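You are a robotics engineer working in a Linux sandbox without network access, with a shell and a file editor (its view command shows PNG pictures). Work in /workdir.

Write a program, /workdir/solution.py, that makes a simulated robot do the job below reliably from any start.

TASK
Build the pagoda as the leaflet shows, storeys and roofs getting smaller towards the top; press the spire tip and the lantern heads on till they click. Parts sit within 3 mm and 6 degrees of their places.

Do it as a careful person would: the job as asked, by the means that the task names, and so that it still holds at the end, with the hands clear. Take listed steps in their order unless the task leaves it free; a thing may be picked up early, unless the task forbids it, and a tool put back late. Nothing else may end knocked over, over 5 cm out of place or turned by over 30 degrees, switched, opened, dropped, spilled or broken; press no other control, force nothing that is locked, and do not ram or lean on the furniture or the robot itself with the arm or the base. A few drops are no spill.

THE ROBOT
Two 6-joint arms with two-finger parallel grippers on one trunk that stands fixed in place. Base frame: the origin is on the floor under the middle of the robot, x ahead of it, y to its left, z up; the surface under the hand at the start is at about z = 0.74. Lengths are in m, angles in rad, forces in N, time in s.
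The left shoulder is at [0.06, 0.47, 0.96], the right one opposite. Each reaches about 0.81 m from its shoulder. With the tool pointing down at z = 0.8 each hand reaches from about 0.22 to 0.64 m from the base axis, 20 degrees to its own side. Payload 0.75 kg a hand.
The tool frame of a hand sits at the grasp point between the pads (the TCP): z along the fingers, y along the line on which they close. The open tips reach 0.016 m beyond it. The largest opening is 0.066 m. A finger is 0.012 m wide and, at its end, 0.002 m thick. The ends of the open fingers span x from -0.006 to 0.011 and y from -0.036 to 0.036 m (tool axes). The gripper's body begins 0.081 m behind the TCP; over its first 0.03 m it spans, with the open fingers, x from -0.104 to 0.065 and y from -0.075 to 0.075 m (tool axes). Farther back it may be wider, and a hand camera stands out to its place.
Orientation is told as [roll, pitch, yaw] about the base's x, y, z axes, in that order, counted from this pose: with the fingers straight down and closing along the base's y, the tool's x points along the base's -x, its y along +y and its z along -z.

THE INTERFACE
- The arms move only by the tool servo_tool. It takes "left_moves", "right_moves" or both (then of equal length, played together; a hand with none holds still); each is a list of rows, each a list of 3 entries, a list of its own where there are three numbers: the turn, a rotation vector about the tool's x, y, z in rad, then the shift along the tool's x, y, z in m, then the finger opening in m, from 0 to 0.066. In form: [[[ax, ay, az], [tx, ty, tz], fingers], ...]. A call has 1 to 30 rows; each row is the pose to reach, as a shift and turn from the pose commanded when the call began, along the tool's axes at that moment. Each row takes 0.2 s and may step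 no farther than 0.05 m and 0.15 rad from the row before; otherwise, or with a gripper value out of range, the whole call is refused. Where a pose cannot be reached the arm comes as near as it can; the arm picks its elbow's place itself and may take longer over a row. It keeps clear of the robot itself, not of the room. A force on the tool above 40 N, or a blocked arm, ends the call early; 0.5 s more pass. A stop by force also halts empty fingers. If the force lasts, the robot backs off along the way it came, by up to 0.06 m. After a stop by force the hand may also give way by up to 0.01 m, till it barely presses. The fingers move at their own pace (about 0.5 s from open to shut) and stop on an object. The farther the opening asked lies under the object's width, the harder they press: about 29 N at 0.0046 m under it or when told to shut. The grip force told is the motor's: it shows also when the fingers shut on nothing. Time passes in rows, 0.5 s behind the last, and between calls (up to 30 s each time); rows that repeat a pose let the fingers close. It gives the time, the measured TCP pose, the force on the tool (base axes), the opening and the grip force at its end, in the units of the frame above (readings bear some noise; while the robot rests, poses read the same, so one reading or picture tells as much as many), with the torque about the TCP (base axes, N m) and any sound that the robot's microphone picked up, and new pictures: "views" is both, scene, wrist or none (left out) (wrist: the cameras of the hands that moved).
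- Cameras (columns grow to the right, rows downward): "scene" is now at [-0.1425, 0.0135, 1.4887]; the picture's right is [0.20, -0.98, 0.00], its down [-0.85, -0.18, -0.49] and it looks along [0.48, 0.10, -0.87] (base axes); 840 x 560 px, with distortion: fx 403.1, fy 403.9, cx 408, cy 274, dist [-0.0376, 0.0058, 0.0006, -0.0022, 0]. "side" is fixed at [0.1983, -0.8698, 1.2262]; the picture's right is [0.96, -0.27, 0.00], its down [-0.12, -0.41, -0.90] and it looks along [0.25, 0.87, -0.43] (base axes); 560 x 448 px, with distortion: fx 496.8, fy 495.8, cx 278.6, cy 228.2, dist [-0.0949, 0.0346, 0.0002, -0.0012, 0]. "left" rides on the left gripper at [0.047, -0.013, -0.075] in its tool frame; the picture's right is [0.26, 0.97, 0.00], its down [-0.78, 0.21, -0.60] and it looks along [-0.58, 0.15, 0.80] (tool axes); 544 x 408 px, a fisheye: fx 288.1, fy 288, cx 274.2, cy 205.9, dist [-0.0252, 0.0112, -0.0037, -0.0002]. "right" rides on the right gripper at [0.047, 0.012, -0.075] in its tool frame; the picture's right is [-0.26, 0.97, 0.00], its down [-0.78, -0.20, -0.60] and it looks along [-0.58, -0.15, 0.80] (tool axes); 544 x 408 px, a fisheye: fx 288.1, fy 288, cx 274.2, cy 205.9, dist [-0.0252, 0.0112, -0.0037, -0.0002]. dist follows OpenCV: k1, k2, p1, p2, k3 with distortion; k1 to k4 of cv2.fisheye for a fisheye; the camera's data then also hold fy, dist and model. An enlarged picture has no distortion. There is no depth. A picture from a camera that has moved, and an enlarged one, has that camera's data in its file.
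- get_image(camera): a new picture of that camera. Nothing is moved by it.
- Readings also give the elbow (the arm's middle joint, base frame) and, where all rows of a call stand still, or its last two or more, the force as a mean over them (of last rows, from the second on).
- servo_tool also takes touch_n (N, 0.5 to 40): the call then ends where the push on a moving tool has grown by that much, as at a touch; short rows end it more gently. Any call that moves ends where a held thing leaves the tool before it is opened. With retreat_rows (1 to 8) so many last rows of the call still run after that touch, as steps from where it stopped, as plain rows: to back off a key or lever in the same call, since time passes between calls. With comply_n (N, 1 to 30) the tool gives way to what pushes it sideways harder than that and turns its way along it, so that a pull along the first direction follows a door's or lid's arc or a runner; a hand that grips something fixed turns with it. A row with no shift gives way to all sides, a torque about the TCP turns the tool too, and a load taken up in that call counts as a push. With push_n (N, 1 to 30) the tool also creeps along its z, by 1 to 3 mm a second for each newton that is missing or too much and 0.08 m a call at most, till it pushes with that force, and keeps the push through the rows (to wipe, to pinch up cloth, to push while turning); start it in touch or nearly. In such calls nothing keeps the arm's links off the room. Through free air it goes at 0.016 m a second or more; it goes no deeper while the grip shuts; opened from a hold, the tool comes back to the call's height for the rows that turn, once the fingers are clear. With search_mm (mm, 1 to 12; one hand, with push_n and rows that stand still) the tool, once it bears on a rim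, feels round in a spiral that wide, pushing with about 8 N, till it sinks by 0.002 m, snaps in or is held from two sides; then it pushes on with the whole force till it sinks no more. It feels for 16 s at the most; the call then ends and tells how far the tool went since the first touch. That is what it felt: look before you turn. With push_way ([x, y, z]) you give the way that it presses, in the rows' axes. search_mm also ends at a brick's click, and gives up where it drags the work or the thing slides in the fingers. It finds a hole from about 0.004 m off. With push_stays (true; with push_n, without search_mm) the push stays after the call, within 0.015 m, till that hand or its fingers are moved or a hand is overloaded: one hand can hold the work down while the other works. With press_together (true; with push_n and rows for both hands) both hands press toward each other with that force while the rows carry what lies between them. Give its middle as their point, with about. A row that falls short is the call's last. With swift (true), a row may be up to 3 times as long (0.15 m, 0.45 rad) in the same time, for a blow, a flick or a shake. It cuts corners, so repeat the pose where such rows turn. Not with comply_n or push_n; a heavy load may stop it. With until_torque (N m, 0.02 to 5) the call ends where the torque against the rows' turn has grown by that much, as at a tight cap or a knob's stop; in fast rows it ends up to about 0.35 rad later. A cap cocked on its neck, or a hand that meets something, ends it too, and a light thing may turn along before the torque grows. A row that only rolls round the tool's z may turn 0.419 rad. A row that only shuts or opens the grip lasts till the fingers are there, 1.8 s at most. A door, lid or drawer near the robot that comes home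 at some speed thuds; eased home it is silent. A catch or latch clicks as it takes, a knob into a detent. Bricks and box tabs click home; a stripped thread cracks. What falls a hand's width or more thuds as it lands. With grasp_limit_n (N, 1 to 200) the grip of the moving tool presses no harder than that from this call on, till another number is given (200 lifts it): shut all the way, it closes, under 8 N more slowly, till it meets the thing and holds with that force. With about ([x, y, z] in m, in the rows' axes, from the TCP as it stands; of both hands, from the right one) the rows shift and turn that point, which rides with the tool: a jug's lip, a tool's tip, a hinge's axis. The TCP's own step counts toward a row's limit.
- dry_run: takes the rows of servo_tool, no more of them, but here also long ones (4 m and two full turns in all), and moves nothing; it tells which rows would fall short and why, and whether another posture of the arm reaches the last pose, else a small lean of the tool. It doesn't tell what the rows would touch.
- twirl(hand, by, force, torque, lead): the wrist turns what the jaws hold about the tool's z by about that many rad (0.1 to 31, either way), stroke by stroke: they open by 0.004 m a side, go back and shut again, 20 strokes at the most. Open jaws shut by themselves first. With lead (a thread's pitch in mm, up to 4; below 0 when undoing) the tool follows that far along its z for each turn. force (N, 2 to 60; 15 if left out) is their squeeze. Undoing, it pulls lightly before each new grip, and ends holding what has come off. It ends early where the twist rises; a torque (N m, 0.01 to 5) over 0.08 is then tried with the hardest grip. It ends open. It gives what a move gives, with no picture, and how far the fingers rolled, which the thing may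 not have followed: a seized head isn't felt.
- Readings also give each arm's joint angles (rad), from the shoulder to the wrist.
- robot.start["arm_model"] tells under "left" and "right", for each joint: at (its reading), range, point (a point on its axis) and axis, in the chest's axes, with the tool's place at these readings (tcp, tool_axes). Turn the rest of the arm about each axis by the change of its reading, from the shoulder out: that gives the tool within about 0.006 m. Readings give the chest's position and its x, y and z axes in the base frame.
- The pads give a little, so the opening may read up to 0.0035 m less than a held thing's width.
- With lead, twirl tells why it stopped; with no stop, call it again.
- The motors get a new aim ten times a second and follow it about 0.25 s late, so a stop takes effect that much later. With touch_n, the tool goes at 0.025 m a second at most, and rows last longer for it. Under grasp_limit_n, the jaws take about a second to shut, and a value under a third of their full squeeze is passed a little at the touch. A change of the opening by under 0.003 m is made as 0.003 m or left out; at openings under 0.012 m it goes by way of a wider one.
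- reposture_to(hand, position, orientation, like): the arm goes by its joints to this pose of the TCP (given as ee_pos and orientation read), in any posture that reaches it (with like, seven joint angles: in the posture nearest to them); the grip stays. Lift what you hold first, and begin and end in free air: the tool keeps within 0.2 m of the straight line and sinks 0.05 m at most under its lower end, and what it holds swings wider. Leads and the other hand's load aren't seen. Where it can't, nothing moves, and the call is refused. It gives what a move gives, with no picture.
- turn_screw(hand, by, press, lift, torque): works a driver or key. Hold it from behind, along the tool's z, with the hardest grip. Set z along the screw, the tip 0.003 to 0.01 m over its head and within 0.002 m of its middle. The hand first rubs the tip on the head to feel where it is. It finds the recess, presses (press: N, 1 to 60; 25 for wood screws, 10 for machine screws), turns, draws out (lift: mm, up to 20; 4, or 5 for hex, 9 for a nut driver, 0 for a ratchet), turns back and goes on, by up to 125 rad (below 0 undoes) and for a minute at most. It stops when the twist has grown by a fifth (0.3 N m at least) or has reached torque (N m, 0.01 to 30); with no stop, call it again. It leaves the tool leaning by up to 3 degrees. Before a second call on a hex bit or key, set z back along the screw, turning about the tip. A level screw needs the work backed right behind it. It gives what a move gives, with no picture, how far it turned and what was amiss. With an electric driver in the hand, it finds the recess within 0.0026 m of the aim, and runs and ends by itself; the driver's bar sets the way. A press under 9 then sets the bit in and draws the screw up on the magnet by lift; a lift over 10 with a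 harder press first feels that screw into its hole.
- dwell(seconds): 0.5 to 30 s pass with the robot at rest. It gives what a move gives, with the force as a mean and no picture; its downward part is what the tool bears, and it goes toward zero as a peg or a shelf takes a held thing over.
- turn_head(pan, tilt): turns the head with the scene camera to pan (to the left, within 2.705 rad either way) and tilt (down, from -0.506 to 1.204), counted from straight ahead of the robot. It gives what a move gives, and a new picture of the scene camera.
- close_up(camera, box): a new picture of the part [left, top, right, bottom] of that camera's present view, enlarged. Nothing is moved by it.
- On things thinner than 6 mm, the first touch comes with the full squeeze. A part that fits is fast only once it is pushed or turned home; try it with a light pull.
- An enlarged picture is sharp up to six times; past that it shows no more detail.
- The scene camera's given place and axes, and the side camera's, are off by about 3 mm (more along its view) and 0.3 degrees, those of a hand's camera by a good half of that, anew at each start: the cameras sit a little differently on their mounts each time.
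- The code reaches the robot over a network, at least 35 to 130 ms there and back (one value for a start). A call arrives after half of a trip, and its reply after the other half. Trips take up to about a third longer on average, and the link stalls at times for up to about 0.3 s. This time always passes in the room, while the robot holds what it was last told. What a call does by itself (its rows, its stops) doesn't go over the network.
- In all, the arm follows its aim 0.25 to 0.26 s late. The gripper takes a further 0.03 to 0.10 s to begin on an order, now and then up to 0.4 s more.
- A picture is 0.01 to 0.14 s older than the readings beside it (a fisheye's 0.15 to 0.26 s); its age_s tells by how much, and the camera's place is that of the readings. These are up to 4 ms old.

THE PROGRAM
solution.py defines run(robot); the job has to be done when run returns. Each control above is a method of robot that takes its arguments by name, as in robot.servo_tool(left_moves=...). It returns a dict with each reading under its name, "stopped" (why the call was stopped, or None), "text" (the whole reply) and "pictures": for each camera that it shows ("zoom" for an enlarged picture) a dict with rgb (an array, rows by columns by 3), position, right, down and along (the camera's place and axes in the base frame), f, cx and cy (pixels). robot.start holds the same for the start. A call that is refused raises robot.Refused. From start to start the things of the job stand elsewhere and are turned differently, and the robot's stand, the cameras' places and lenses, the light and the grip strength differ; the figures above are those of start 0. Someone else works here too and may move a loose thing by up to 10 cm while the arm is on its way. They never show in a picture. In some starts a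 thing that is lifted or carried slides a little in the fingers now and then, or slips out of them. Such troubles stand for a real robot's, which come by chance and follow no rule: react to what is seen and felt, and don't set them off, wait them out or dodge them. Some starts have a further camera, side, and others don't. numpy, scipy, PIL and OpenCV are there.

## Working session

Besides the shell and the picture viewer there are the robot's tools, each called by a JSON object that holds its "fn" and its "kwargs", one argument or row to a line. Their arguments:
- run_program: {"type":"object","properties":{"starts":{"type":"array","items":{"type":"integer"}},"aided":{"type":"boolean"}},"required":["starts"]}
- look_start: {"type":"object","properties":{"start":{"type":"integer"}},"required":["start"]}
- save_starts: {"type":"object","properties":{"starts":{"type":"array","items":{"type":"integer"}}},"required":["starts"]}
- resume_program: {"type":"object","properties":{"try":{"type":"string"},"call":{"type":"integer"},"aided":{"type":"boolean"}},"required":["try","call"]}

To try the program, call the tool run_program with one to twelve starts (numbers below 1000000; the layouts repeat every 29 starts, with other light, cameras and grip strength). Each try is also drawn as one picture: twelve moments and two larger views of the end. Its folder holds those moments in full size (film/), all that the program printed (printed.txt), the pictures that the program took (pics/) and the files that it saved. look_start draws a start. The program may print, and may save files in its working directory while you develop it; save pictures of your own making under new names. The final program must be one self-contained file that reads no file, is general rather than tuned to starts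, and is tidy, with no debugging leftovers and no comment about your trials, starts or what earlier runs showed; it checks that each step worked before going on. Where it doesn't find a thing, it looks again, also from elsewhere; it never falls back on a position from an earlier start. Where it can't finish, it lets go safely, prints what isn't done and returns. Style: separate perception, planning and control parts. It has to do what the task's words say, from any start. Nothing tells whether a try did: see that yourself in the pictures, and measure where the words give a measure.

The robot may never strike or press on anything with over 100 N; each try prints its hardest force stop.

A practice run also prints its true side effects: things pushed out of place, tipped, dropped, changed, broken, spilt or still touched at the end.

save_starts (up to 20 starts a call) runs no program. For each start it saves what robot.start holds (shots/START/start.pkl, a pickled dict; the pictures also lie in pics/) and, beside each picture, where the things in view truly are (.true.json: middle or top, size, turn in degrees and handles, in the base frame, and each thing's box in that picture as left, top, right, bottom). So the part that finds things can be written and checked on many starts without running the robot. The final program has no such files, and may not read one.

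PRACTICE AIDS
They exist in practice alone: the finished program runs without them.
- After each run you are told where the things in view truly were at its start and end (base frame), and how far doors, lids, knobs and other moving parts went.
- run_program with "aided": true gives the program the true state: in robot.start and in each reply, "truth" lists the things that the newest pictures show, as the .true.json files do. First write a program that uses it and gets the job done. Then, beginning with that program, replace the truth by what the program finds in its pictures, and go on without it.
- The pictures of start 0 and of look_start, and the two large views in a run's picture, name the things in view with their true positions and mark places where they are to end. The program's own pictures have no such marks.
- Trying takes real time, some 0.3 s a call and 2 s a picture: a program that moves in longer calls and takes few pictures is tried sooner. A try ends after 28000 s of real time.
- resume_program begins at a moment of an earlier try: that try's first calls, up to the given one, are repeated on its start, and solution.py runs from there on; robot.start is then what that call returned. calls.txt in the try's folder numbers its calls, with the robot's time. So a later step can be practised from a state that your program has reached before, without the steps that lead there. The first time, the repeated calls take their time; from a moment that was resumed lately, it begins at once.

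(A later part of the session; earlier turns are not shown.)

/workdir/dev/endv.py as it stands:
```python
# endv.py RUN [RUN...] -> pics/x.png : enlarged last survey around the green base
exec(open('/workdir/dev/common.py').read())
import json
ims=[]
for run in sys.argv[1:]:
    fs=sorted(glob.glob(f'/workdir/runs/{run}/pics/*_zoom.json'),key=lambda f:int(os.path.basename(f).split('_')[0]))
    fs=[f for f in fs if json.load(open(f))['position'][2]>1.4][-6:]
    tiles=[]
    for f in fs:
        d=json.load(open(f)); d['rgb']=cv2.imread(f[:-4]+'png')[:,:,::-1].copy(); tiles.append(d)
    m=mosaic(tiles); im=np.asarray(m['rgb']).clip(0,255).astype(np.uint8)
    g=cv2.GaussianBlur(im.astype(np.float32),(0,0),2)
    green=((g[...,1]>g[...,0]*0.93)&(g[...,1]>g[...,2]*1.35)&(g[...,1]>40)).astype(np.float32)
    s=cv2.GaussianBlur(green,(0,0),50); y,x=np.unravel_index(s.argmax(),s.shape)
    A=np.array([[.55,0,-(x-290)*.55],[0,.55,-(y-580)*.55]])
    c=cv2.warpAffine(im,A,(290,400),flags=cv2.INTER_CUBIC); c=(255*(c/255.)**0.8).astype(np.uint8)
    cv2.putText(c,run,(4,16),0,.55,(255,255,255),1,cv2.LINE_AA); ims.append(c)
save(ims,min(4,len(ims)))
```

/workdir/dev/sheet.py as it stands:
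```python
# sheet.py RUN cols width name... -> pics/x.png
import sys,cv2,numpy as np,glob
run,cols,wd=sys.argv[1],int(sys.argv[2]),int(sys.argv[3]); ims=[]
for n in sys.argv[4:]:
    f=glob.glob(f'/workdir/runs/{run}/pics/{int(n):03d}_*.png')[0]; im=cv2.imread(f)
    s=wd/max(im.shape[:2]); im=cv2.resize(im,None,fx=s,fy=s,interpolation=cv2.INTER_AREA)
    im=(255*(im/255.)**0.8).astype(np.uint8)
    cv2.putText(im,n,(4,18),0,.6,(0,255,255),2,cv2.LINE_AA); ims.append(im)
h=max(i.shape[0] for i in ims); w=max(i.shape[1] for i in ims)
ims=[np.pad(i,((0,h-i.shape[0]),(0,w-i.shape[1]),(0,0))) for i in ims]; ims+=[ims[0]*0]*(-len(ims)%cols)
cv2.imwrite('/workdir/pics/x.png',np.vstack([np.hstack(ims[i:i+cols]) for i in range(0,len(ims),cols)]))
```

{"fn": "run_program", "kwargs": {
  "starts": [351,352,354,355,357,358,359]
}}

```text
start 351: the program ran to its end; ended at 2009 s after 1170 calls; force stops 0; side effects: none; picture: runs/051_start351/film.png
truly, at the start (base frame, m): pagoda base middle [0.398, 0.116, 0.76], turned 10.0 degrees; stone stairs middle [0.362, -0.052, 0.761], turned 131.0 degrees; first storey middle [0.564, -0.206, 0.758], turned -90.0 degrees; first roof middle [0.557, 0.312, 0.762], turned -90.0 degrees; second storey middle [0.493, -0.059, 0.758], turned 80.0 degrees; second roof middle [0.35, 0.303, 0.762], turned 32.0 degrees; third storey middle [0.6, -0.303, 0.752], turned -114.0 degrees; third roof middle [0.567, 0.458, 0.762], turned -90.0 degrees; fourth storey middle [0.564, -0.036, 0.758], turned -90.0 degrees; fourth roof middle [0.351, 0.472, 0.762], turned 20.0 degrees; fifth storey middle [0.674, -0.116, 0.752], turned 144.0 degrees; fifth roof middle [0.453, 0.458, 0.765], turned -90.0 degrees; spire middle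 [0.489, -0.211, 0.777], turned -90.0 degrees; spire ring middle [0.414, -0.036, 0.752], turned -90.0 degrees; spire ring middle [0.43, -0.111, 0.752], turned 43.0 degrees; spire ring middle [0.491, -0.132, 0.752], turned -165.0 degrees
truly, at the end (base frame, m): pagoda base middle [0.398, 0.116, 0.76], turned 10.0 degrees; stone stairs middle [0.404, 0.086, 0.761], turned 10.0 degrees; first storey middle [0.393, 0.141, 0.784], turned -80.0 degrees; first roof middle [0.393, 0.141, 0.804], turned -80.0 degrees; second storey middle [0.393, 0.141, 0.821], turned -170.0 degrees; second roof middle [0.393, 0.141, 0.842], turned 10.0 degrees; third storey middle [0.393, 0.141, 0.859], turned 10.0 degrees; third roof middle [0.393, 0.14, 0.879], turned -170.0 degrees; fourth storey middle [0.393, 0.14, 0.896], turned 100.0 degrees; fourth roof middle [0.393, 0.141, 0.916], turned 100.0 degrees; fifth storey middle [0.394, 0.14, 0.933], turned -170.0 degrees; fifth roof middle [0.394, 0.14, 0.956], turned -80.0 degrees; spire middle [0.394, 0.14, 0.99], turned -169.0 degrees; spire ring middle [0.395, 0.14, 0.993], turned -133.0 degrees; spire ring middle [0.395, 0.14, 0.981], turned -43.0 degrees; spire ring middle [0.395, 0.141, 1.005], turned -26.0 degrees
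Trouble: reposture_to was refused: it found no way there; nothing moved.
The pagoda is built.

start 352: the program ran to its end; ended at 2019 s after 1190 calls; force stops 0; side effects: none; picture: runs/051_start352/film.png
truly, at the start (base frame, m): pagoda base middle [0.435, 0.126, 0.76], turned -1.0 degrees; stone stairs middle [0.336, -0.087, 0.761], turned 71.0 degrees; first storey middle [0.55, -0.22, 0.758], turned -90.0 degrees; first roof middle [0.574, 0.327, 0.762], turned -85.0 degrees; second storey middle [0.475, -0.05, 0.758], turned -90.0 degrees; second roof middle [0.436, 0.312, 0.762], turned -85.0 degrees; third storey middle [0.614, -0.304, 0.752], turned 77.0 degrees; third roof middle [0.572, 0.473, 0.762], turned -85.0 degrees; fourth storey middle [0.645, -0.177, 0.752], turned 25.0 degrees; fourth roof middle [0.349, 0.455, 0.762], turned -85.0 degrees; fifth storey middle [0.58, -0.104, 0.758], turned 7.0 degrees; fifth roof middle [0.459, 0.464, 0.765], turned -85.0 degrees; spire middle [0.475, -0.225, 0.777], turned -90.0 degrees; spire ring middle [0.517, -0.102, 0.752], turned -84.0 degrees; spire ring middle [0.383, -0.123, 0.752], turned -179.0 degrees; spire ring middle [0.394, -0.198, 0.752], turned 3.0 degrees
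truly, at the end (base frame, m): pagoda base middle [0.435, 0.126, 0.76], turned -1.0 degrees; stone stairs middle [0.434, 0.095, 0.761], turned -1.0 degrees; first storey middle [0.435, 0.15, 0.784], turned 89.0 degrees; first roof middle [0.434, 0.15, 0.804], turned -91.0 degrees; second storey middle [0.434, 0.15, 0.821], turned -91.0 degrees; second roof middle [0.435, 0.15, 0.842], turned 179.0 degrees; third storey middle [0.435, 0.149, 0.859], turned -91.0 degrees; third roof middle [0.435, 0.15, 0.879], turned -91.0 degrees; fourth storey middle [0.435, 0.15, 0.896], turned -1.0 degrees; fourth roof middle [0.435, 0.15, 0.916], turned 179.0 degrees; fifth storey middle [0.435, 0.15, 0.933], turned -1.0 degrees; fifth roof middle [0.435, 0.15, 0.956], turned 179.0 degrees; spire middle [0.435, 0.15, 0.99], turned -153.0 degrees; spire ring middle [0.435, 0.15, 0.993], turned 22.0 degrees; spire ring middle [0.435, 0.15, 0.981], turned -124.0 degrees; spire ring middle [0.435, 0.15, 1.005], turned 2.0 degrees
Trouble: the spire doesn't sit right.
The pagoda is built.

start 354: the program ran to its end; ended at 1861 s after 1032 calls; force stops 0; side effects: none; picture: runs/051_start354/film.png
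truly, at the start (base frame, m): pagoda base middle [0.421, 0.123, 0.76], turned -84.0 degrees; stone stairs middle [0.323, -0.04, 0.761], turned -92.0 degrees; first storey middle [0.673, -0.179, 0.752], turned -43.0 degrees; first roof middle [0.551, 0.31, 0.762], turned -91.0 degrees; second storey middle [0.403, -0.1, 0.758], turned 178.0 degrees; second roof middle [0.41, 0.324, 0.762], turned 81.0 degrees; third storey middle [0.478, -0.12, 0.758], turned -12.0 degrees; third roof middle [0.636, 0.441, 0.757], turned -5.0 degrees; fourth storey middle [0.543, -0.048, 0.758], turned -92.0 degrees; fourth roof middle [0.34, 0.459, 0.762], turned -91.0 degrees; fifth storey middle [0.54, -0.133, 0.758], turned -92.0 degrees; fifth roof middle [0.45, 0.457, 0.765], turned -91.0 degrees; spire middle [0.462, -0.22, 0.777], turned -92.0 degrees; spire ring middle [0.393, -0.043, 0.752], turned -92.0 degrees; spire ring middle [0.303, -0.295, 0.746], turned -96.0 degrees; spire ring middle [0.389, -0.152, 0.752], turned -92.0 degrees
truly, at the end (base frame, m): pagoda base middle [0.422, 0.123, 0.76], turned -84.0 degrees; stone stairs middle [0.392, 0.12, 0.761], turned -84.0 degrees; first storey middle [0.447, 0.126, 0.784], turned -174.0 degrees; first roof middle [0.447, 0.126, 0.804], turned 6.0 degrees; second storey middle [0.447, 0.126, 0.821], turned -84.0 degrees; second roof middle [0.447, 0.126, 0.842], turned 96.0 degrees; third storey middle [0.447, 0.126, 0.859], turned 6.0 degrees; third roof middle [0.446, 0.126, 0.879], turned -84.0 degrees; fourth storey middle [0.447, 0.126, 0.896], turned 6.0 degrees; fourth roof middle [0.447, 0.126, 0.916], turned -84.0 degrees; fifth storey middle [0.447, 0.126, 0.933], turned 96.0 degrees; fifth roof middle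 [0.448, 0.125, 0.956], turned 96.0 degrees; spire middle [0.447, 0.126, 0.99], turned -161.0 degrees; spire ring middle [0.447, 0.126, 1.005], turned -90.0 degrees; spire ring middle [0.447, 0.126, 0.993], turned 0.0 degrees; spire ring middle [0.447, 0.126, 0.981], turned -42.0 degrees
The pagoda is built.

start 355: the program ran to its end; ended at 1672 s after 989 calls; force stops 0; side effects: none; picture: runs/051_start355/film.png
truly, at the start (base frame, m): pagoda base middle [0.368, 0.184, 0.76], turned -94.0 degrees; stone stairs middle [0.261, -0.031, 0.761], turned -147.0 degrees; first storey middle [0.511, -0.132, 0.758], turned -167.0 degrees; first roof middle [0.5, 0.362, 0.762], turned -90.0 degrees; second storey middle [0.564, -0.263, 0.752], turned 113.0 degrees; second roof middle [0.361, 0.359, 0.762], turned -90.0 degrees; third storey middle [0.441, -0.262, 0.752], turned -166.0 degrees; third roof middle [0.511, 0.508, 0.762], turned -90.0 degrees; fourth storey middle [0.666, -0.127, 0.752], turned -162.0 degrees; fourth roof middle [0.287, 0.509, 0.762], turned -90.0 degrees; fifth storey middle [0.496, -0.051, 0.758], turned 2.0 degrees; fifth roof middle [0.404, 0.483, 0.765], turned -176.0 degrees; spire middle [0.425, -0.175, 0.777], turned -90.0 degrees; spire ring middle [0.32, -0.061, 0.752], turned 178.0 degrees; spire ring middle [0.428, -0.01, 0.752], turned 138.0 degrees; spire ring middle [0.442, -0.089, 0.752], turned 91.0 degrees
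truly, at the end (base frame, m): pagoda base middle [0.367, 0.183, 0.76], turned -94.0 degrees; stone stairs middle [0.337, 0.185, 0.761], turned -94.0 degrees; first storey middle [0.392, 0.181, 0.784], turned -94.0 degrees; first roof middle [0.392, 0.181, 0.804], turned -94.0 degrees; second storey middle [0.392, 0.181, 0.821], turned 86.0 degrees; second roof middle [0.391, 0.181, 0.842], turned -94.0 degrees; third storey middle [0.391, 0.181, 0.859], turned 86.0 degrees; third roof middle [0.392, 0.181, 0.879], turned 176.0 degrees; fourth storey middle [0.391, 0.181, 0.896], turned -4.0 degrees; fourth roof middle [0.391, 0.181, 0.916], turned 176.0 degrees; fifth storey middle [0.391, 0.181, 0.933], turned 176.0 degrees; fifth roof middle [0.391, 0.181, 0.956], turned 86.0 degrees; spire middle [0.391, 0.182, 0.99], turned -128.0 degrees; spire ring middle [0.391, 0.182, 0.993], turned 172.0 degrees; spire ring middle [0.391, 0.182, 1.005], turned 175.0 degrees; spire ring middle [0.391, 0.181, 0.981], turned 16.0 degrees
Trouble: the storey 5 isn't as it was.
The pagoda is built.

start 357: the program ran to its end; ended at 1652 s after 952 calls; force stops 0; side effects: none; picture: runs/051_start357/film.png
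truly, at the start (base frame, m): pagoda base middle [0.439, 0.107, 0.76], turned 86.0 degrees; stone stairs middle [0.35, -0.07, 0.761], turned 123.0 degrees; first storey middle [0.542, -0.134, 0.758], turned 86.0 degrees; first roof middle [0.566, 0.315, 0.762], turned -84.0 degrees; second storey middle [0.57, -0.314, 0.752], turned 179.0 degrees; second roof middle [0.428, 0.296, 0.762], turned -84.0 degrees; third storey middle [0.475, -0.135, 0.758], turned -90.0 degrees; third roof middle [0.729, 0.453, 0.756], turned 159.0 degrees; fourth storey middle [0.55, -0.05, 0.758], turned -90.0 degrees; fourth roof middle [0.381, 0.531, 0.757], turned -54.0 degrees; fifth storey middle [0.649, -0.167, 0.752], turned -162.0 degrees; fifth roof middle [0.518, 0.459, 0.765], turned -127.0 degrees; spire middle [0.475, -0.225, 0.777], turned -90.0 degrees; spire ring middle [0.304, -0.077, 0.752], turned 5.0 degrees; spire ring middle [0.415, -0.12, 0.752], turned -28.0 degrees; spire ring middle [0.422, -0.217, 0.752], turned -25.0 degrees
truly, at the end (base frame, m): pagoda base middle [0.439, 0.107, 0.76], turned 87.0 degrees; stone stairs middle [0.47, 0.105, 0.761], turned 87.0 degrees; first storey middle [0.414, 0.108, 0.784], turned 177.0 degrees; first roof middle [0.414, 0.109, 0.804], turned -93.0 degrees; second storey middle [0.414, 0.109, 0.821], turned 177.0 degrees; second roof middle [0.415, 0.109, 0.842], turned 177.0 degrees; third storey middle [0.415, 0.109, 0.859], turned -3.0 degrees; third roof middle [0.415, 0.109, 0.879], turned 87.0 degrees; fourth storey middle [0.415, 0.109, 0.896], turned -3.0 degrees; fourth roof middle [0.414, 0.108, 0.916], turned -93.0 degrees; fifth storey middle [0.414, 0.108, 0.933], turned -3.0 degrees; fifth roof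 middle [0.414, 0.108, 0.956], turned 177.0 degrees; spire middle [0.413, 0.108, 0.99], turned 14.0 degrees; spire ring middle [0.413, 0.107, 0.993], turned -7.0 degrees; spire ring middle [0.414, 0.108, 0.981], turned -72.0 degrees; spire ring middle [0.413, 0.107, 1.005], turned -100.0 degrees
The pagoda is built.

start 358: the program ran to its end; ended at 2589 s after 1111 calls; force stops 0; side effects: pagoda shaft1 on the floor; picture: runs/051_start358/film.png
truly, at the start (base frame, m): pagoda base middle [0.373, 0.177, 0.76], turned -105.0 degrees; stone stairs middle [0.28, 0.0, 0.761], turned -90.0 degrees; first storey middle [0.642, -0.12, 0.752], turned 180.0 degrees; first roof middle [0.506, 0.369, 0.762], turned -94.0 degrees; second storey middle [0.425, 0.0, 0.758], turned -90.0 degrees; second roof middle [0.367, 0.376, 0.762], turned -94.0 degrees; third storey middle [0.473, -0.256, 0.752], turned 73.0 degrees; third roof middle [0.556, 0.514, 0.762], turned -90.0 degrees; fourth storey middle [0.5, -0.025, 0.758], turned -99.0 degrees; fourth roof middle [0.315, 0.501, 0.762], turned -34.0 degrees; fifth storey middle [0.52, -0.104, 0.758], turned -12.0 degrees; fifth roof middle [0.44, 0.541, 0.765], turned 122.0 degrees; spire middle [0.425, -0.175, 0.777], turned -90.0 degrees; spire ring middle [0.359, -0.023, 0.752], turned 153.0 degrees; spire ring middle [0.263, -0.178, 0.752], turned 108.0 degrees; spire ring middle [0.313, -0.117, 0.752], turned 165.0 degrees
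truly, at the end (base frame, m): pagoda base middle [0.374, 0.178, 0.76], turned -105.0 degrees; stone stairs middle [0.344, 0.186, 0.761], turned -105.0 degrees; first storey middle [0.398, 0.171, 0.784], turned -15.0 degrees; first roof middle [0.397, 0.171, 0.804], turned 165.0 degrees; second storey middle [0.398, 0.171, 0.821], turned 75.0 degrees; second roof middle [0.398, 0.171, 0.842], turned -105.0 degrees; third storey middle [0.398, 0.171, 0.859], turned -105.0 degrees; third roof middle [0.398, 0.171, 0.879], turned 165.0 degrees; fourth storey middle [0.398, 0.172, 0.896], turned -15.0 degrees; fourth roof middle [0.398, 0.171, 0.916], turned -105.0 degrees; fifth storey middle [0.398, 0.171, 0.933], turned 75.0 degrees; fifth roof middle [0.398, 0.171, 0.956], turned -15.0 degrees; spire middle [0.399, 0.171, 0.99], turned -139.0 degrees; spire ring middle [0.398, 0.171, 0.981], turned 50.0 degrees; spire ring middle [0.399, 0.171, 0.993], turned -55.0 degrees; spire ring middle [0.4, 0.171, 1.005], turned 159.0 degrees
Trouble: the head 2 isn't on its seat.
Trouble: the post 2 isn't as it was.
Trouble: the fingers didn't close on the post 2.
Trouble: the fingers didn't close on the post 2.
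Trouble: the post 2 isn't as it was.
Trouble: the post 2 isn't as it was.
Trouble: the fingers didn't close on the post 2.
Not done: post 2, head 2.

start 359: the program ran to its end; ended at 1816 s after 983 calls; force stops 0; side effects: none; picture: runs/051_start359/film.png
truly, at the start (base frame, m): pagoda base middle [0.413, 0.086, 0.76], turned 79.0 degrees; stone stairs middle [0.356, -0.114, 0.761], turned -7.0 degrees; first storey middle [0.55, -0.27, 0.758], turned -90.0 degrees; first roof middle [0.568, 0.28, 0.762], turned -89.0 degrees; second storey middle [0.475, -0.1, 0.758], turned -90.0 degrees; second roof middle [0.429, 0.273, 0.762], turned -89.0 degrees; third storey middle [0.475, -0.185, 0.758], turned -90.0 degrees; third roof middle [0.599, 0.421, 0.762], turned 17.0 degrees; fourth storey middle [0.676, -0.213, 0.752], turned 69.0 degrees; fourth roof middle [0.358, 0.435, 0.762], turned 160.0 degrees; fifth storey middle [0.551, -0.138, 0.758], turned -89.0 degrees; fifth roof middle [0.461, 0.424, 0.765], turned -89.0 degrees; spire middle [0.475, -0.275, 0.777], turned -90.0 degrees; spire ring middle [0.4, -0.1, 0.752], turned -90.0 degrees; spire ring middle [0.384, -0.162, 0.752], turned 166.0 degrees; spire ring middle [0.487, -0.346, 0.746], turned 122.0 degrees
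truly, at the end (base frame, m): pagoda base middle [0.414, 0.087, 0.76], turned 79.0 degrees; stone stairs middle [0.444, 0.082, 0.761], turned 79.0 degrees; first storey middle [0.389, 0.092, 0.784], turned -101.0 degrees; first roof middle [0.389, 0.092, 0.804], turned -101.0 degrees; second storey middle [0.389, 0.092, 0.821], turned -11.0 degrees; second roof middle [0.389, 0.092, 0.842], turned 170.0 degrees; third storey middle [0.389, 0.092, 0.859], turned -11.0 degrees; third roof middle [0.389, 0.092, 0.879], turned -11.0 degrees; fourth storey middle [0.389, 0.092, 0.896], turned 79.0 degrees; fourth roof middle [0.389, 0.092, 0.916], turned 79.0 degrees; fifth storey middle [0.389, 0.092, 0.933], turned -11.0 degrees; fifth roof middle [0.388, 0.093, 0.956], turned 169.0 degrees; spire middle [0.388, 0.092, 0.99], turned 54.0 degrees; spire ring middle [0.388, 0.092, 0.993], turned -160.0 degrees; spire ring middle [0.389, 0.092, 0.981], turned -111.0 degrees; spire ring middle [0.388, 0.092, 1.005], turned 169.0 degrees
Trouble: the storey 5 isn't as it was.
Trouble: the spire doesn't sit right.
Trouble: the spire isn't as it was.
Trouble: the spire isn't as it was.
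Trouble: the spire isn't as it was.
The pagoda is built.
```

```bash
cd /workdir && md5sum solution.py && L=$(ls runs/051_start358/pics | grep png | sort -n | sed 's/.png//' | awk -F_ '$1>230 && $1<560' | tr '\n' ' '); echo $L
```

```text
0cd0c3cfc238d1b591c45a171b3b9a83  solution.py
256_left 257_zoom 263_right 265_right 275_right 276_zoom 278_right 279_zoom 288_right 289_zoom 310_zoom 314_right 321_zoom 322_zoom 323_zoom 324_zoom 325_zoom 326_zoom 330_left 333_left 338_zoom 339_zoom 340_zoom 341_zoom 342_zoom 343_zoom 347_left 350_left 352_left 367_zoom 368_zoom 369_zoom 370_zoom 371_zoom 372_zoom 376_left 378_left 381_left 384_left 387_left 401_zoom 402_zoom 403_zoom 404_zoom 405_zoom 406_zoom 410_left 412_left 418_zoom 419_zoom 420_zoom 421_zoom 422_zoom 423_zoom 426_left 429_left 431_left 435_left 441_zoom 442_zoom 443_zoom 444_zoom 445_zoom 446_zoom 449_left 452_left 454_left 458_left 460_left 462_left 478_zoom 479_zoom 480_zoom 481_zoom 482_zoom 483_zoom 487_left 489_left 491_left 494_left 496_left 498_left 501_left 506_right 511_left 513_left 519_right 521_right 531_right 535_right 543_right 548_zoom 549_zoom 550_zoom 551_zoom 552_zoom 553_zoom 557_left 559_left
```

{"fn": "run_program", "kwargs": {
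  "starts": [365,373,375]
}}

```text
start 365: the program ran to its end; ended at 1352 s after 948 calls; force stops 0; side effects: none; picture: runs/052_start365/film.png
truly, at the start (base frame, m): pagoda base middle [0.374, 0.255, 0.76], turned -93.0 degrees; stone stairs middle [0.273, 0.081, 0.761], turned -83.0 degrees; first storey middle [0.511, -0.044, 0.758], turned -11.0 degrees; first roof middle [0.515, 0.446, 0.762], turned 0.0 degrees; second storey middle [0.425, 0.1, 0.758], turned -90.0 degrees; second roof middle [0.321, 0.44, 0.762], turned -100.0 degrees; third storey middle [0.425, 0.015, 0.758], turned -90.0 degrees; third roof middle [0.519, 0.59, 0.762], turned -94.0 degrees; fourth storey middle [0.498, 0.042, 0.758], turned -103.0 degrees; fourth roof middle [0.296, 0.623, 0.762], turned -73.0 degrees; fifth storey middle [0.618, -0.032, 0.752], turned -140.0 degrees; fifth roof middle [0.405, 0.599, 0.765], turned -94.0 degrees; spire middle [0.425, -0.075, 0.777], turned -90.0 degrees; spire ring middle [0.35, 0.1, 0.752], turned -90.0 degrees; spire ring middle [0.371, 0.045, 0.752], turned 96.0 degrees; spire ring middle [0.35, -0.01, 0.752], turned -90.0 degrees
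truly, at the end (base frame, m): pagoda base middle [0.374, 0.255, 0.76], turned -93.0 degrees; stone stairs middle [0.344, 0.256, 0.761], turned -93.0 degrees; first storey middle [0.399, 0.253, 0.784], turned -3.0 degrees; first roof middle [0.399, 0.253, 0.804], turned -93.0 degrees; second storey middle [0.399, 0.253, 0.821], turned -93.0 degrees; second roof middle [0.4, 0.254, 0.842], turned -93.0 degrees; third storey middle [0.399, 0.253, 0.859], turned 87.0 degrees; third roof middle [0.399, 0.253, 0.879], turned -93.0 degrees; fourth storey middle [0.399, 0.253, 0.896], turned 87.0 degrees; fourth roof middle [0.399, 0.254, 0.916], turned 88.0 degrees; fifth storey middle [0.399, 0.253, 0.933], turned 178.0 degrees; fifth roof middle [0.399, 0.253, 0.956], turned 178.0 degrees; spire middle [0.4, 0.253, 0.99], turned -14.0 degrees; spire ring middle [0.4, 0.254, 1.005], turned -9.0 degrees; spire ring middle [0.4, 0.254, 0.993], turned -129.0 degrees; spire ring middle [0.399, 0.253, 0.981], turned -42.0 degrees
Trouble: the left arm was stopped: stopped in row 8 (left hand): the held thing left the tool; the commanded pose is now the measured one.
The pagoda is built.

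start 373: the program ran to its end; ended at 1440 s after 935 calls; force stops 0; side effects: none; picture: runs/052_start373/film.png
truly, at the start (base frame, m): pagoda base middle [0.455, 0.221, 0.76], turned -95.0 degrees; stone stairs middle [0.368, -0.212, 0.755], turned -90.0 degrees; first storey middle [0.55, -0.12, 0.758], turned -90.0 degrees; first roof middle [0.559, 0.404, 0.762], turned -90.0 degrees; second storey middle [0.468, 0.062, 0.758], turned -83.0 degrees; second roof middle [0.42, 0.401, 0.762], turned -90.0 degrees; third storey middle [0.475, -0.035, 0.758], turned -90.0 degrees; third roof middle [0.57, 0.55, 0.762], turned -90.0 degrees; fourth storey middle [0.55, 0.05, 0.758], turned -90.0 degrees; fourth roof middle [0.326, 0.573, 0.762], turned 96.0 degrees; fifth storey middle [0.641, -0.052, 0.752], turned 21.0 degrees; fifth roof middle [0.432, 0.634, 0.759], turned 164.0 degrees; spire middle [0.475, -0.125, 0.777], turned -90.0 degrees; spire ring middle [0.4, 0.05, 0.752], turned -90.0 degrees; spire ring middle [0.324, 0.056, 0.752], turned 16.0 degrees; spire ring middle [0.386, -0.086, 0.752], turned 122.0 degrees
truly, at the end (base frame, m): pagoda base middle [0.455, 0.221, 0.76], turned -95.0 degrees; stone stairs middle [0.425, 0.224, 0.761], turned -95.0 degrees; first storey middle [0.48, 0.218, 0.784], turned -6.0 degrees; first roof middle [0.48, 0.218, 0.804], turned -96.0 degrees; second storey middle [0.48, 0.218, 0.821], turned -95.0 degrees; second roof middle [0.479, 0.218, 0.842], turned 175.0 degrees; third storey middle [0.48, 0.218, 0.859], turned -95.0 degrees; third roof middle [0.48, 0.218, 0.879], turned 85.0 degrees; fourth storey middle [0.48, 0.218, 0.896], turned 175.0 degrees; fourth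 roof middle [0.48, 0.218, 0.916], turned -5.0 degrees; fifth storey middle [0.48, 0.219, 0.933], turned -5.0 degrees; fifth roof middle [0.48, 0.219, 0.956], turned -5.0 degrees; spire middle [0.48, 0.219, 0.99], turned 18.0 degrees; spire ring middle [0.48, 0.219, 0.981], turned -52.0 degrees; spire ring middle [0.48, 0.219, 0.993], turned 74.0 degrees; spire ring middle [0.48, 0.219, 1.005], turned 108.0 degrees
The pagoda is built.

start 375: the program ran to its end; ended at 1745 s after 1023 calls; force stops 0; side effects: none; picture: runs/052_start375/film.png
truly, at the start (base frame, m): pagoda base middle [0.424, 0.065, 0.76], turned -95.0 degrees; stone stairs middle [0.355, -0.14, 0.761], turned -1.0 degrees; first storey middle [0.715, -0.231, 0.752], turned 58.0 degrees; first roof middle [0.56, 0.25, 0.762], turned -92.0 degrees; second storey middle [0.475, -0.1, 0.758], turned -90.0 degrees; second roof middle [0.421, 0.251, 0.762], turned -92.0 degrees; third storey middle [0.483, -0.355, 0.752], turned -17.0 degrees; third roof middle [0.66, 0.409, 0.757], turned -155.0 degrees; fourth storey middle [0.55, -0.1, 0.758], turned -90.0 degrees; fourth roof middle [0.334, 0.442, 0.762], turned 169.0 degrees; fifth storey middle [0.545, -0.172, 0.758], turned 23.0 degrees; fifth roof middle [0.517, 0.484, 0.759], turned 177.0 degrees; spire middle [0.475, -0.275, 0.777], turned -90.0 degrees; spire ring middle [0.304, -0.356, 0.746], turned -123.0 degrees; spire ring middle [0.4, -0.155, 0.752], turned -90.0 degrees; spire ring middle [0.445, -0.292, 0.752], turned -3.0 degrees
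truly, at the end (base frame, m): pagoda base middle [0.424, 0.065, 0.76], turned -95.0 degrees; stone stairs middle [0.394, 0.068, 0.761], turned -95.0 degrees; first storey middle [0.449, 0.063, 0.784], turned 85.0 degrees; first roof middle [0.449, 0.063, 0.804], turned -95.0 degrees; second storey middle [0.449, 0.063, 0.821], turned -5.0 degrees; second roof middle [0.45, 0.063, 0.842], turned -5.0 degrees; third storey middle [0.449, 0.063, 0.859], turned -95.0 degrees; third roof middle [0.449, 0.063, 0.879], turned 175.0 degrees; fourth storey middle [0.449, 0.064, 0.896], turned -5.0 degrees; fourth roof middle [0.449, 0.064, 0.916], turned -95.0 degrees; fifth storey middle [0.449, 0.064, 0.933], turned 85.0 degrees; fifth roof middle [0.448, 0.064, 0.956], turned 85.0 degrees; spire middle [0.448, 0.064, 0.99], turned 11.0 degrees; spire ring middle [0.448, 0.064, 0.981], turned -114.0 degrees; spire ring middle [0.449, 0.064, 1.005], turned -178.0 degrees; spire ring middle [0.449, 0.064, 0.993], turned -80.0 degrees
The pagoda is built.
```

```bash
cd /workdir && export OMP_NUM_THREADS=1 && sed -i 's/min(4,len(ims))/min(5,len(ims))/' dev/endv.py && python dev/endv.py 051_start351 051_start352 051_start354 051_start355 051_start357 051_start358 051_start359 052_start365 052_start373 052_start375 && cp pics/x.png pics/ends.png && python dev/sheet.py 051_start358 5 300 276 279 289 310 314 330 350 378 410 429 && cp pics/x.png pics/f358.png; for r in 051_start355 051_start359 051_start352; do echo $r; ls runs/$r/pics | grep png | sort -n | sed 's/.png//' | awk -F_ '$1>700{printf "%s%s ",$1,substr($2,1,1)}'; echo; done
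```

```text
051_start355
705l 708l 709z 719l 720z 722l 724l 735l 736z 738l 753l 758r 760r 769r 771r 772z 792r 793z 800l 802l 817l 818z 820l 821z 846l 847z 850l 852l 863l 864z 866l 867z 889l 890z 893l 895l 904l 905z 907l 908z 922l 923z 929r 931r 943r 944z 946r 947z 959r 960z 969r 970z 981r 982z 998z 1002r 1003z 1009l 1010z 1037l 1038z 1044z 1045z 1046z 1047z 1048z 1049z 
051_start359
702r 703z 709z 710z 711z 712z 713z 714z 718r 720r 730r 733z 734z 735z 736z 737z 738z 741r 758r 763z 764z 765z 766z 767z 768z 771r 773r 784r 786r 787z 801r 802z 804r 806r 817r 824r 832l 834l 845l 846z 848l 849z 877l 878z 881l 883l 895l 896z 898l 899z 918l 919z 925r 927r 938r 945r 953l 955l 967l 968z 970l 971z 987l 988z 993r 995r 1006r 1007z 1009r 1010z 1033r 1034z 1039z 1040z 1041z 1042z 1043z 1044z 
051_start352
705l 707l 708z 718l 719z 721l 723l 733l 734z 736l 749l 755r 757r 770r 780r 786l 788l 798l 800l 801z 814l 815z 818l 820l 830l 831z 833l 845l 851r 853r 862r 864r 865z 889r 890z 897z 898z 899z 900z 901z 902z 905l 907l 917l 919l 920z 932l 933z 943l 944z 954l 955z 967l 968z 972l 974l 990l 991z 993l 994z 1016l 1017z 1023r 1025r 1035r 1044r 1051l 1053l 1062l 1063z 1065l 1066z 1093l 1094z 1100r 1102r 1111r 1118r 1124l 1126l 1139l 1140z 1143l 1144z 1163l 1164z 1169r 1171r 1184r 1192r 1197z 1198z 1199z 1200z 1201z 1202z 1206l 1208l 1218l 1219z 1221l 1222z 1243l 1244z 1250z 1251z 1252z 1253z 1254z 1255z 
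```

View /workdir/pics/ends.png

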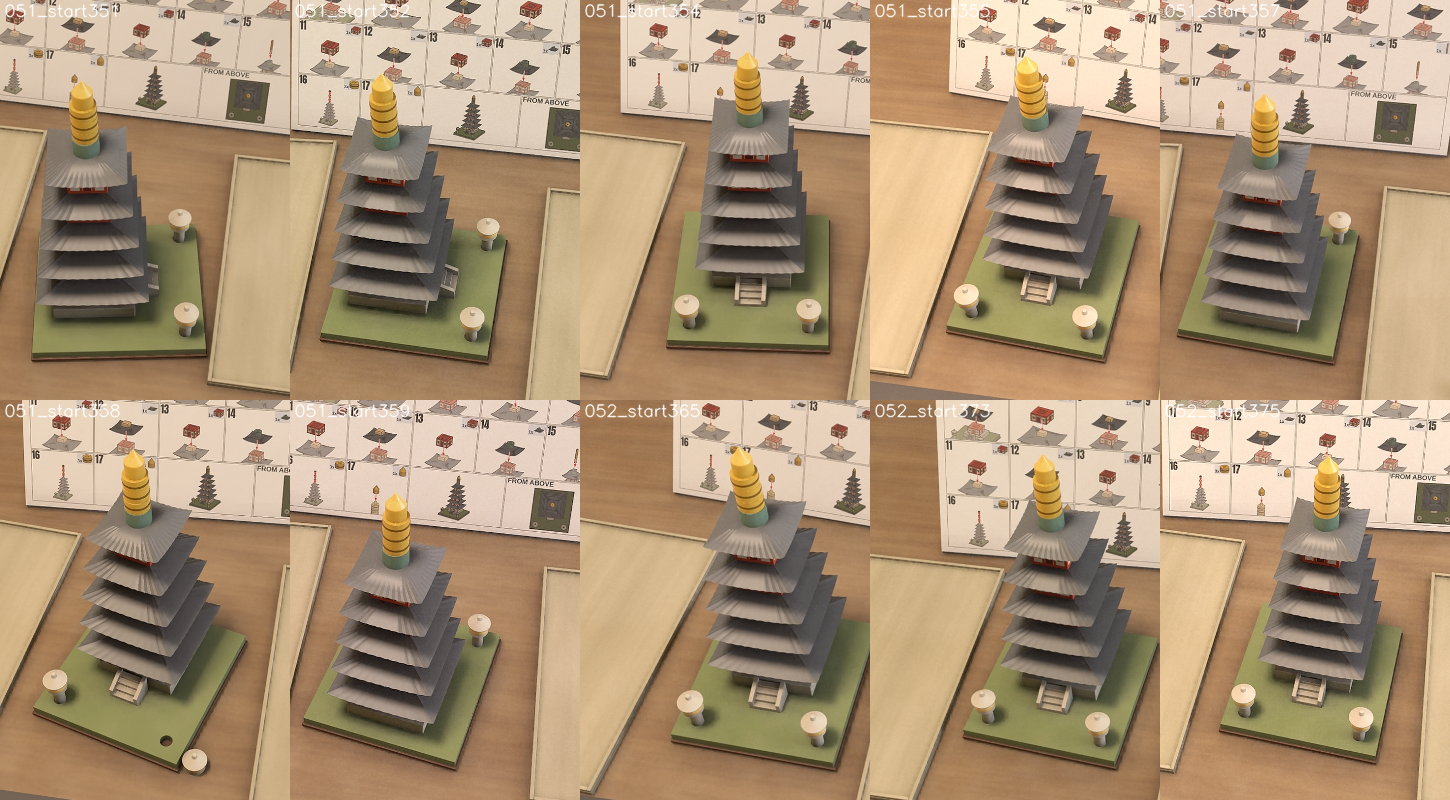

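View /workdir/pics/f358.png

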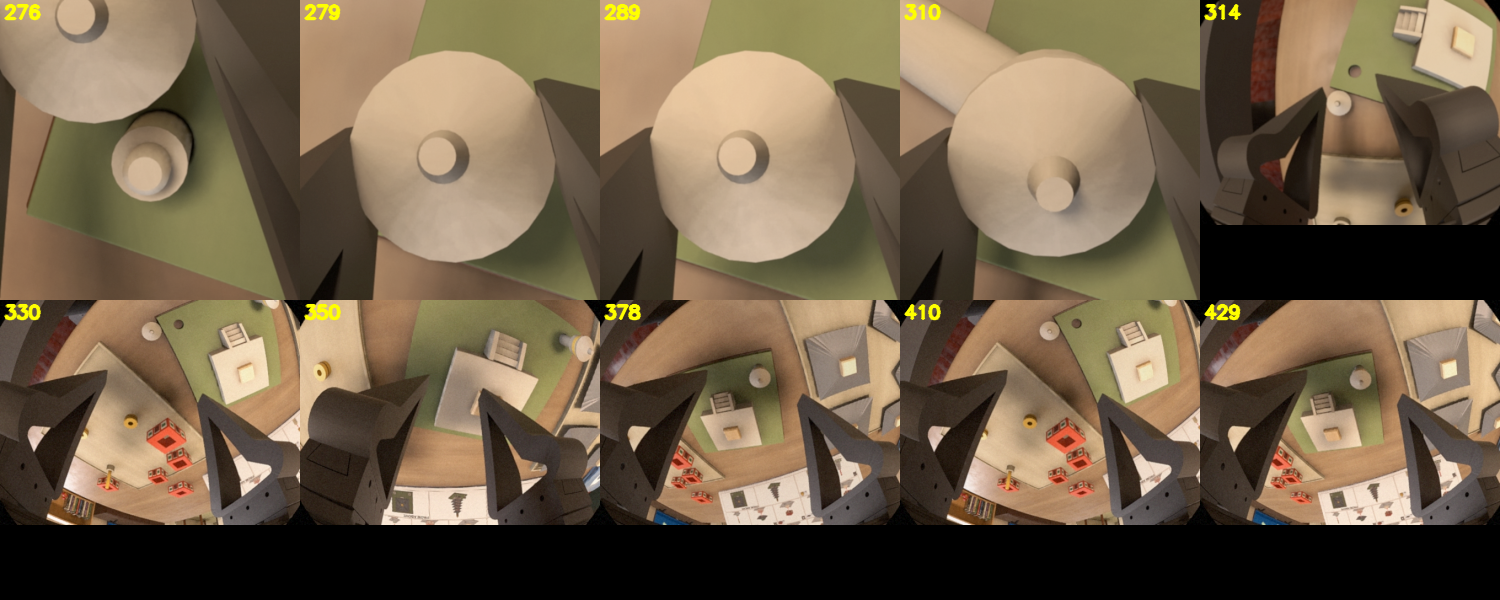

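```bash
cd /workdir && export OMP_NUM_THREADS=1; for r in 051_start357 051_start359; do echo $r; ls runs/$r/pics | grep png | sort -n | sed 's/.png//' | awk -F_ '$1>200 && $1<400{printf "%s%s ",$1,substr($2,1,1)}'; echo; done; for r in 051_start355 051_start359; do ls runs/$r/pics | grep png | sort -n | sed 's/.png//' | awk -F_ '$1>540 && $1<705{printf "%s%s ",$1,substr($2,1,1)}'; echo; done; python dev/sheet.py 051_start359 6 280 702 703 718 730 758 802 && cp pics/x.png pics/a.png && python dev/sheet.py 051_start352 6 280 865 889 890 905 967 968 && python -c "
import cv2,numpy as np
cv2.imwrite('pics/a.png',np.vstack([cv2.imread('pics/a.png'),cv2.imread('pics/x.png')]))"; ls runs/052_start365/pics | grep png | sort -n | sed 's/.png//' | awk -F_ '{printf "%s%s ",$1,substr($2,1,1)}' | grep -oE "([0-9]+[lrz] ){3}([0-9]+z ){6}([0-9]+[lr] )?"
```

```text
051_start357
223l 224z 231r 233r 245r 253r 260l 262l 277l 278z 280l 281z 299z 304l 305z 307l 308z 338l 339z 346r 348r 361r 363r 376r 383l 385l 387l 390l 
051_start359
205l 206z 214r 216r 229r 237r 245l 247l 257l 258z 260l 261z 286l 287z 293r 295r 305r 307r 321r 328l 330l 339l 342l 357l 364r 366r 378r 380r 391r 398l 
550l 556r 558r 571r 579r 587l 589l 599l 601l 602z 615l 616z 618l 621l 631l 632z 634l 645l 652r 658z 659z 660z 661z 662z 663z 666r 668r 680r 688r 694l 696l 
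542l 544l 554l 555z 557l 573l 578r 583z 584z 585z 586z 587z 588z 593r 595r 608r 610r 611z 622r 623z 629l 631l 643l 644z 646l 662l 667r 669r 683r 685r 686z 702r 703z 
499l 502l 504l 516z 517z 518z 519z 520z 521z 524l 
609z 611l 613l 626z 627z 628z 629z 630z 631z 633l 
679r 681r 691r 697z 698z 699z 700z 701z 702z 707l 
797z 800l 802l 813z 814z 815z 816z 817z 818z 821l 
972l 973z 992l 993z 998z 999z 1000z 1001z 1002z 
```

View /workdir/pics/a.png

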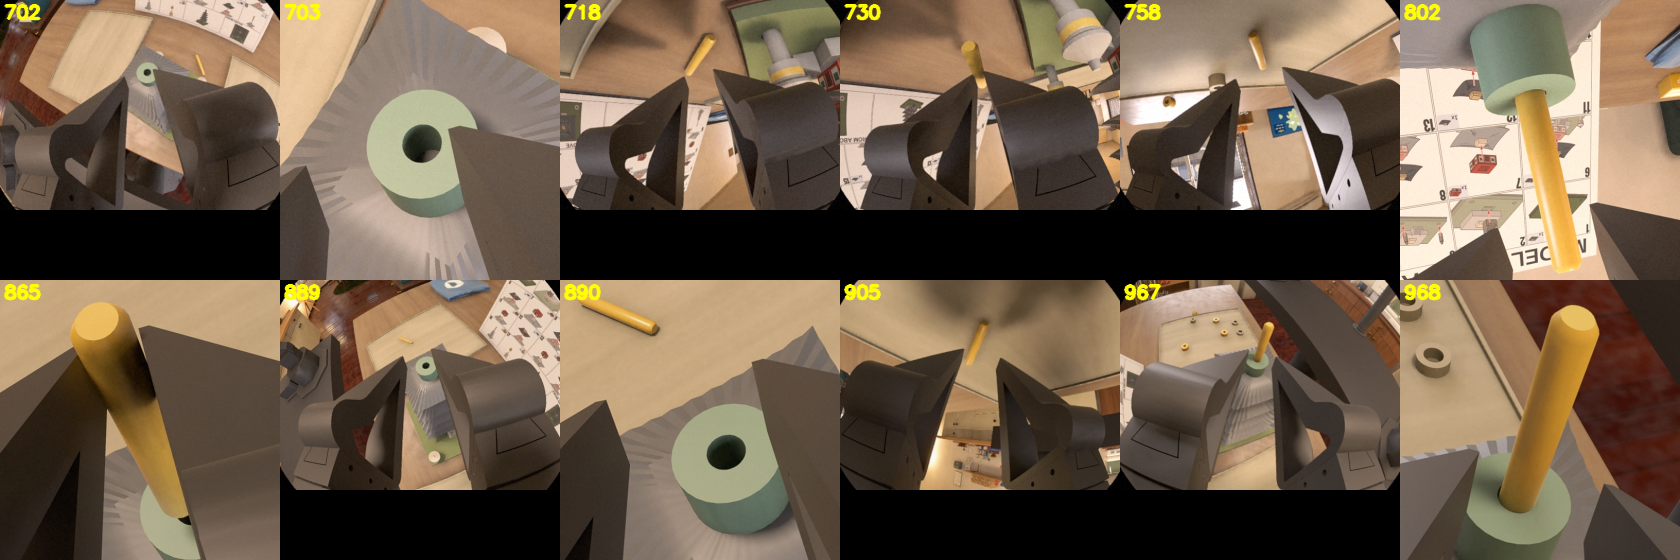

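```bash
cd /workdir && export OMP_NUM_THREADS=1; python dev/meas.py 051_start357 0.439 0.107 87 2 338; python dev/meas.py 051_start359 0.414 0.087 79 2 286; python dev/sheet.py 051_start357 1 330 339 && cp pics/x.png pics/a.png; python dev/sheet.py 051_start359 3 330 287 578 593 && cp pics/x.png pics/b.png; python dev/sheet.py 051_start355 2 330 652 666 && cp pics/x.png pics/c.png; python dev/sheet.py 052_start365 2 330 691 707 && python -c "
import cv2,numpy as np
r=lambda n:(lambda i:np.pad(i,((0,330-i.shape[0]),(0,0),(0,0))))(cv2.imread(f'pics/{n}.png'))
cv2.imwrite('pics/a.png',np.vstack([np.hstack([r('a'),r('b')]),np.hstack([r('c'),r('x')])]))"; python dev/sheet.py 052_start365 4 330 504 524 613 802 && python -c "
import cv2,numpy as np
cv2.imwrite('pics/a.png',np.vstack([cv2.imread('pics/a.png'),cv2.imread('pics/x.png')]))"; cmp solution.py runs/052_start375/solution.py && cmp solution.py runs/051_start351/solution.py && echo same; grep -nE "open\(|pickle|truth|imwrite|start [0-9]" solution.py
```

```text
338 ['base', 'head 2', 'stairs']
    post 2: [-0.  0.  0.] lean [-0.1  0.2]
    head 2: [-0.1  0.1  1. ] lean [0.4 0.3]
286 ['base', 'head 2']
    post 2: [0.  0.  0.1] lean [0.  0.4]
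    head 2: [0.  0.5 1.8] lean [-0.  -0.2]
same
```

View /workdir/pics/a.png

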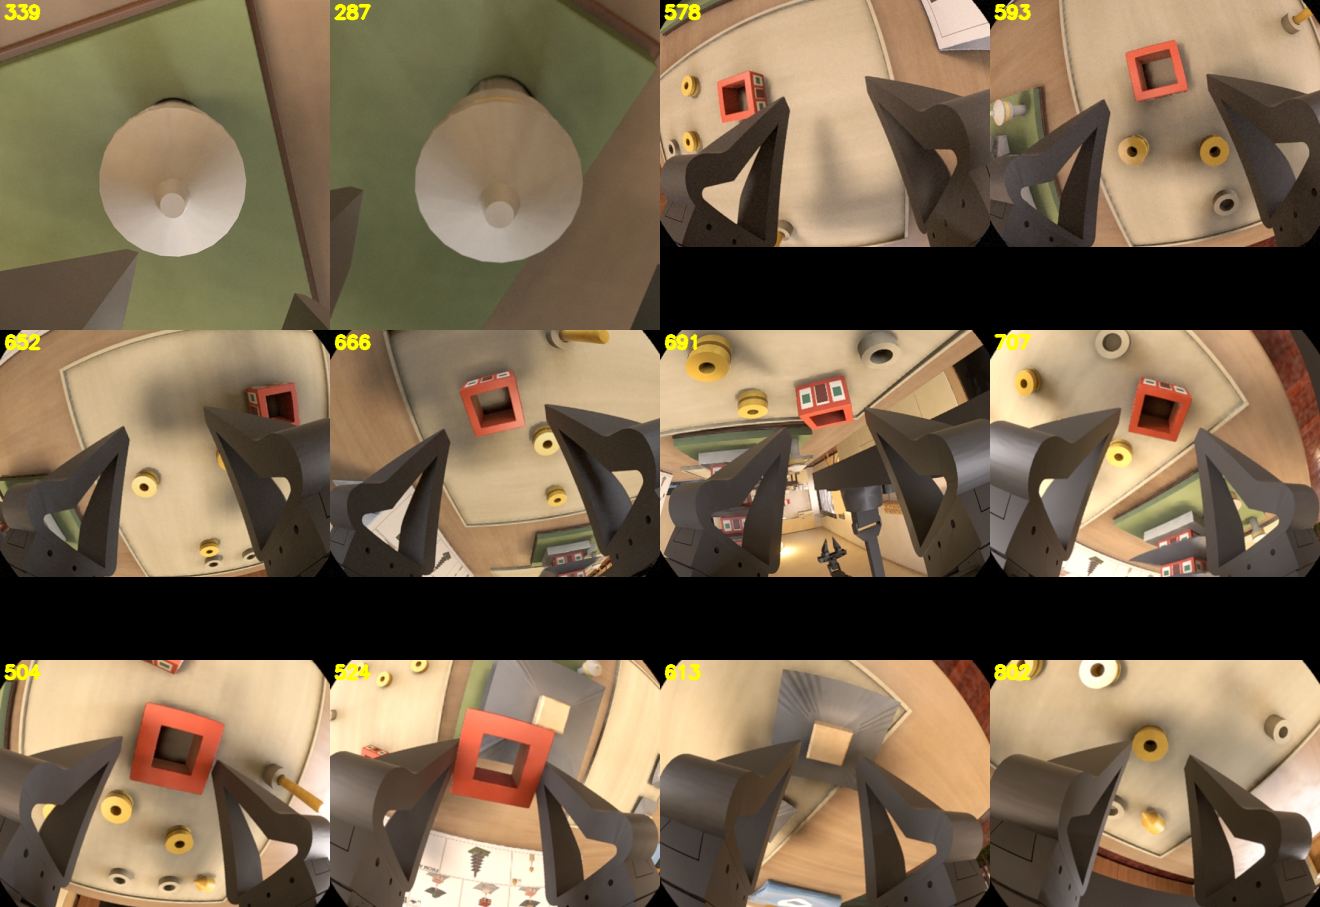

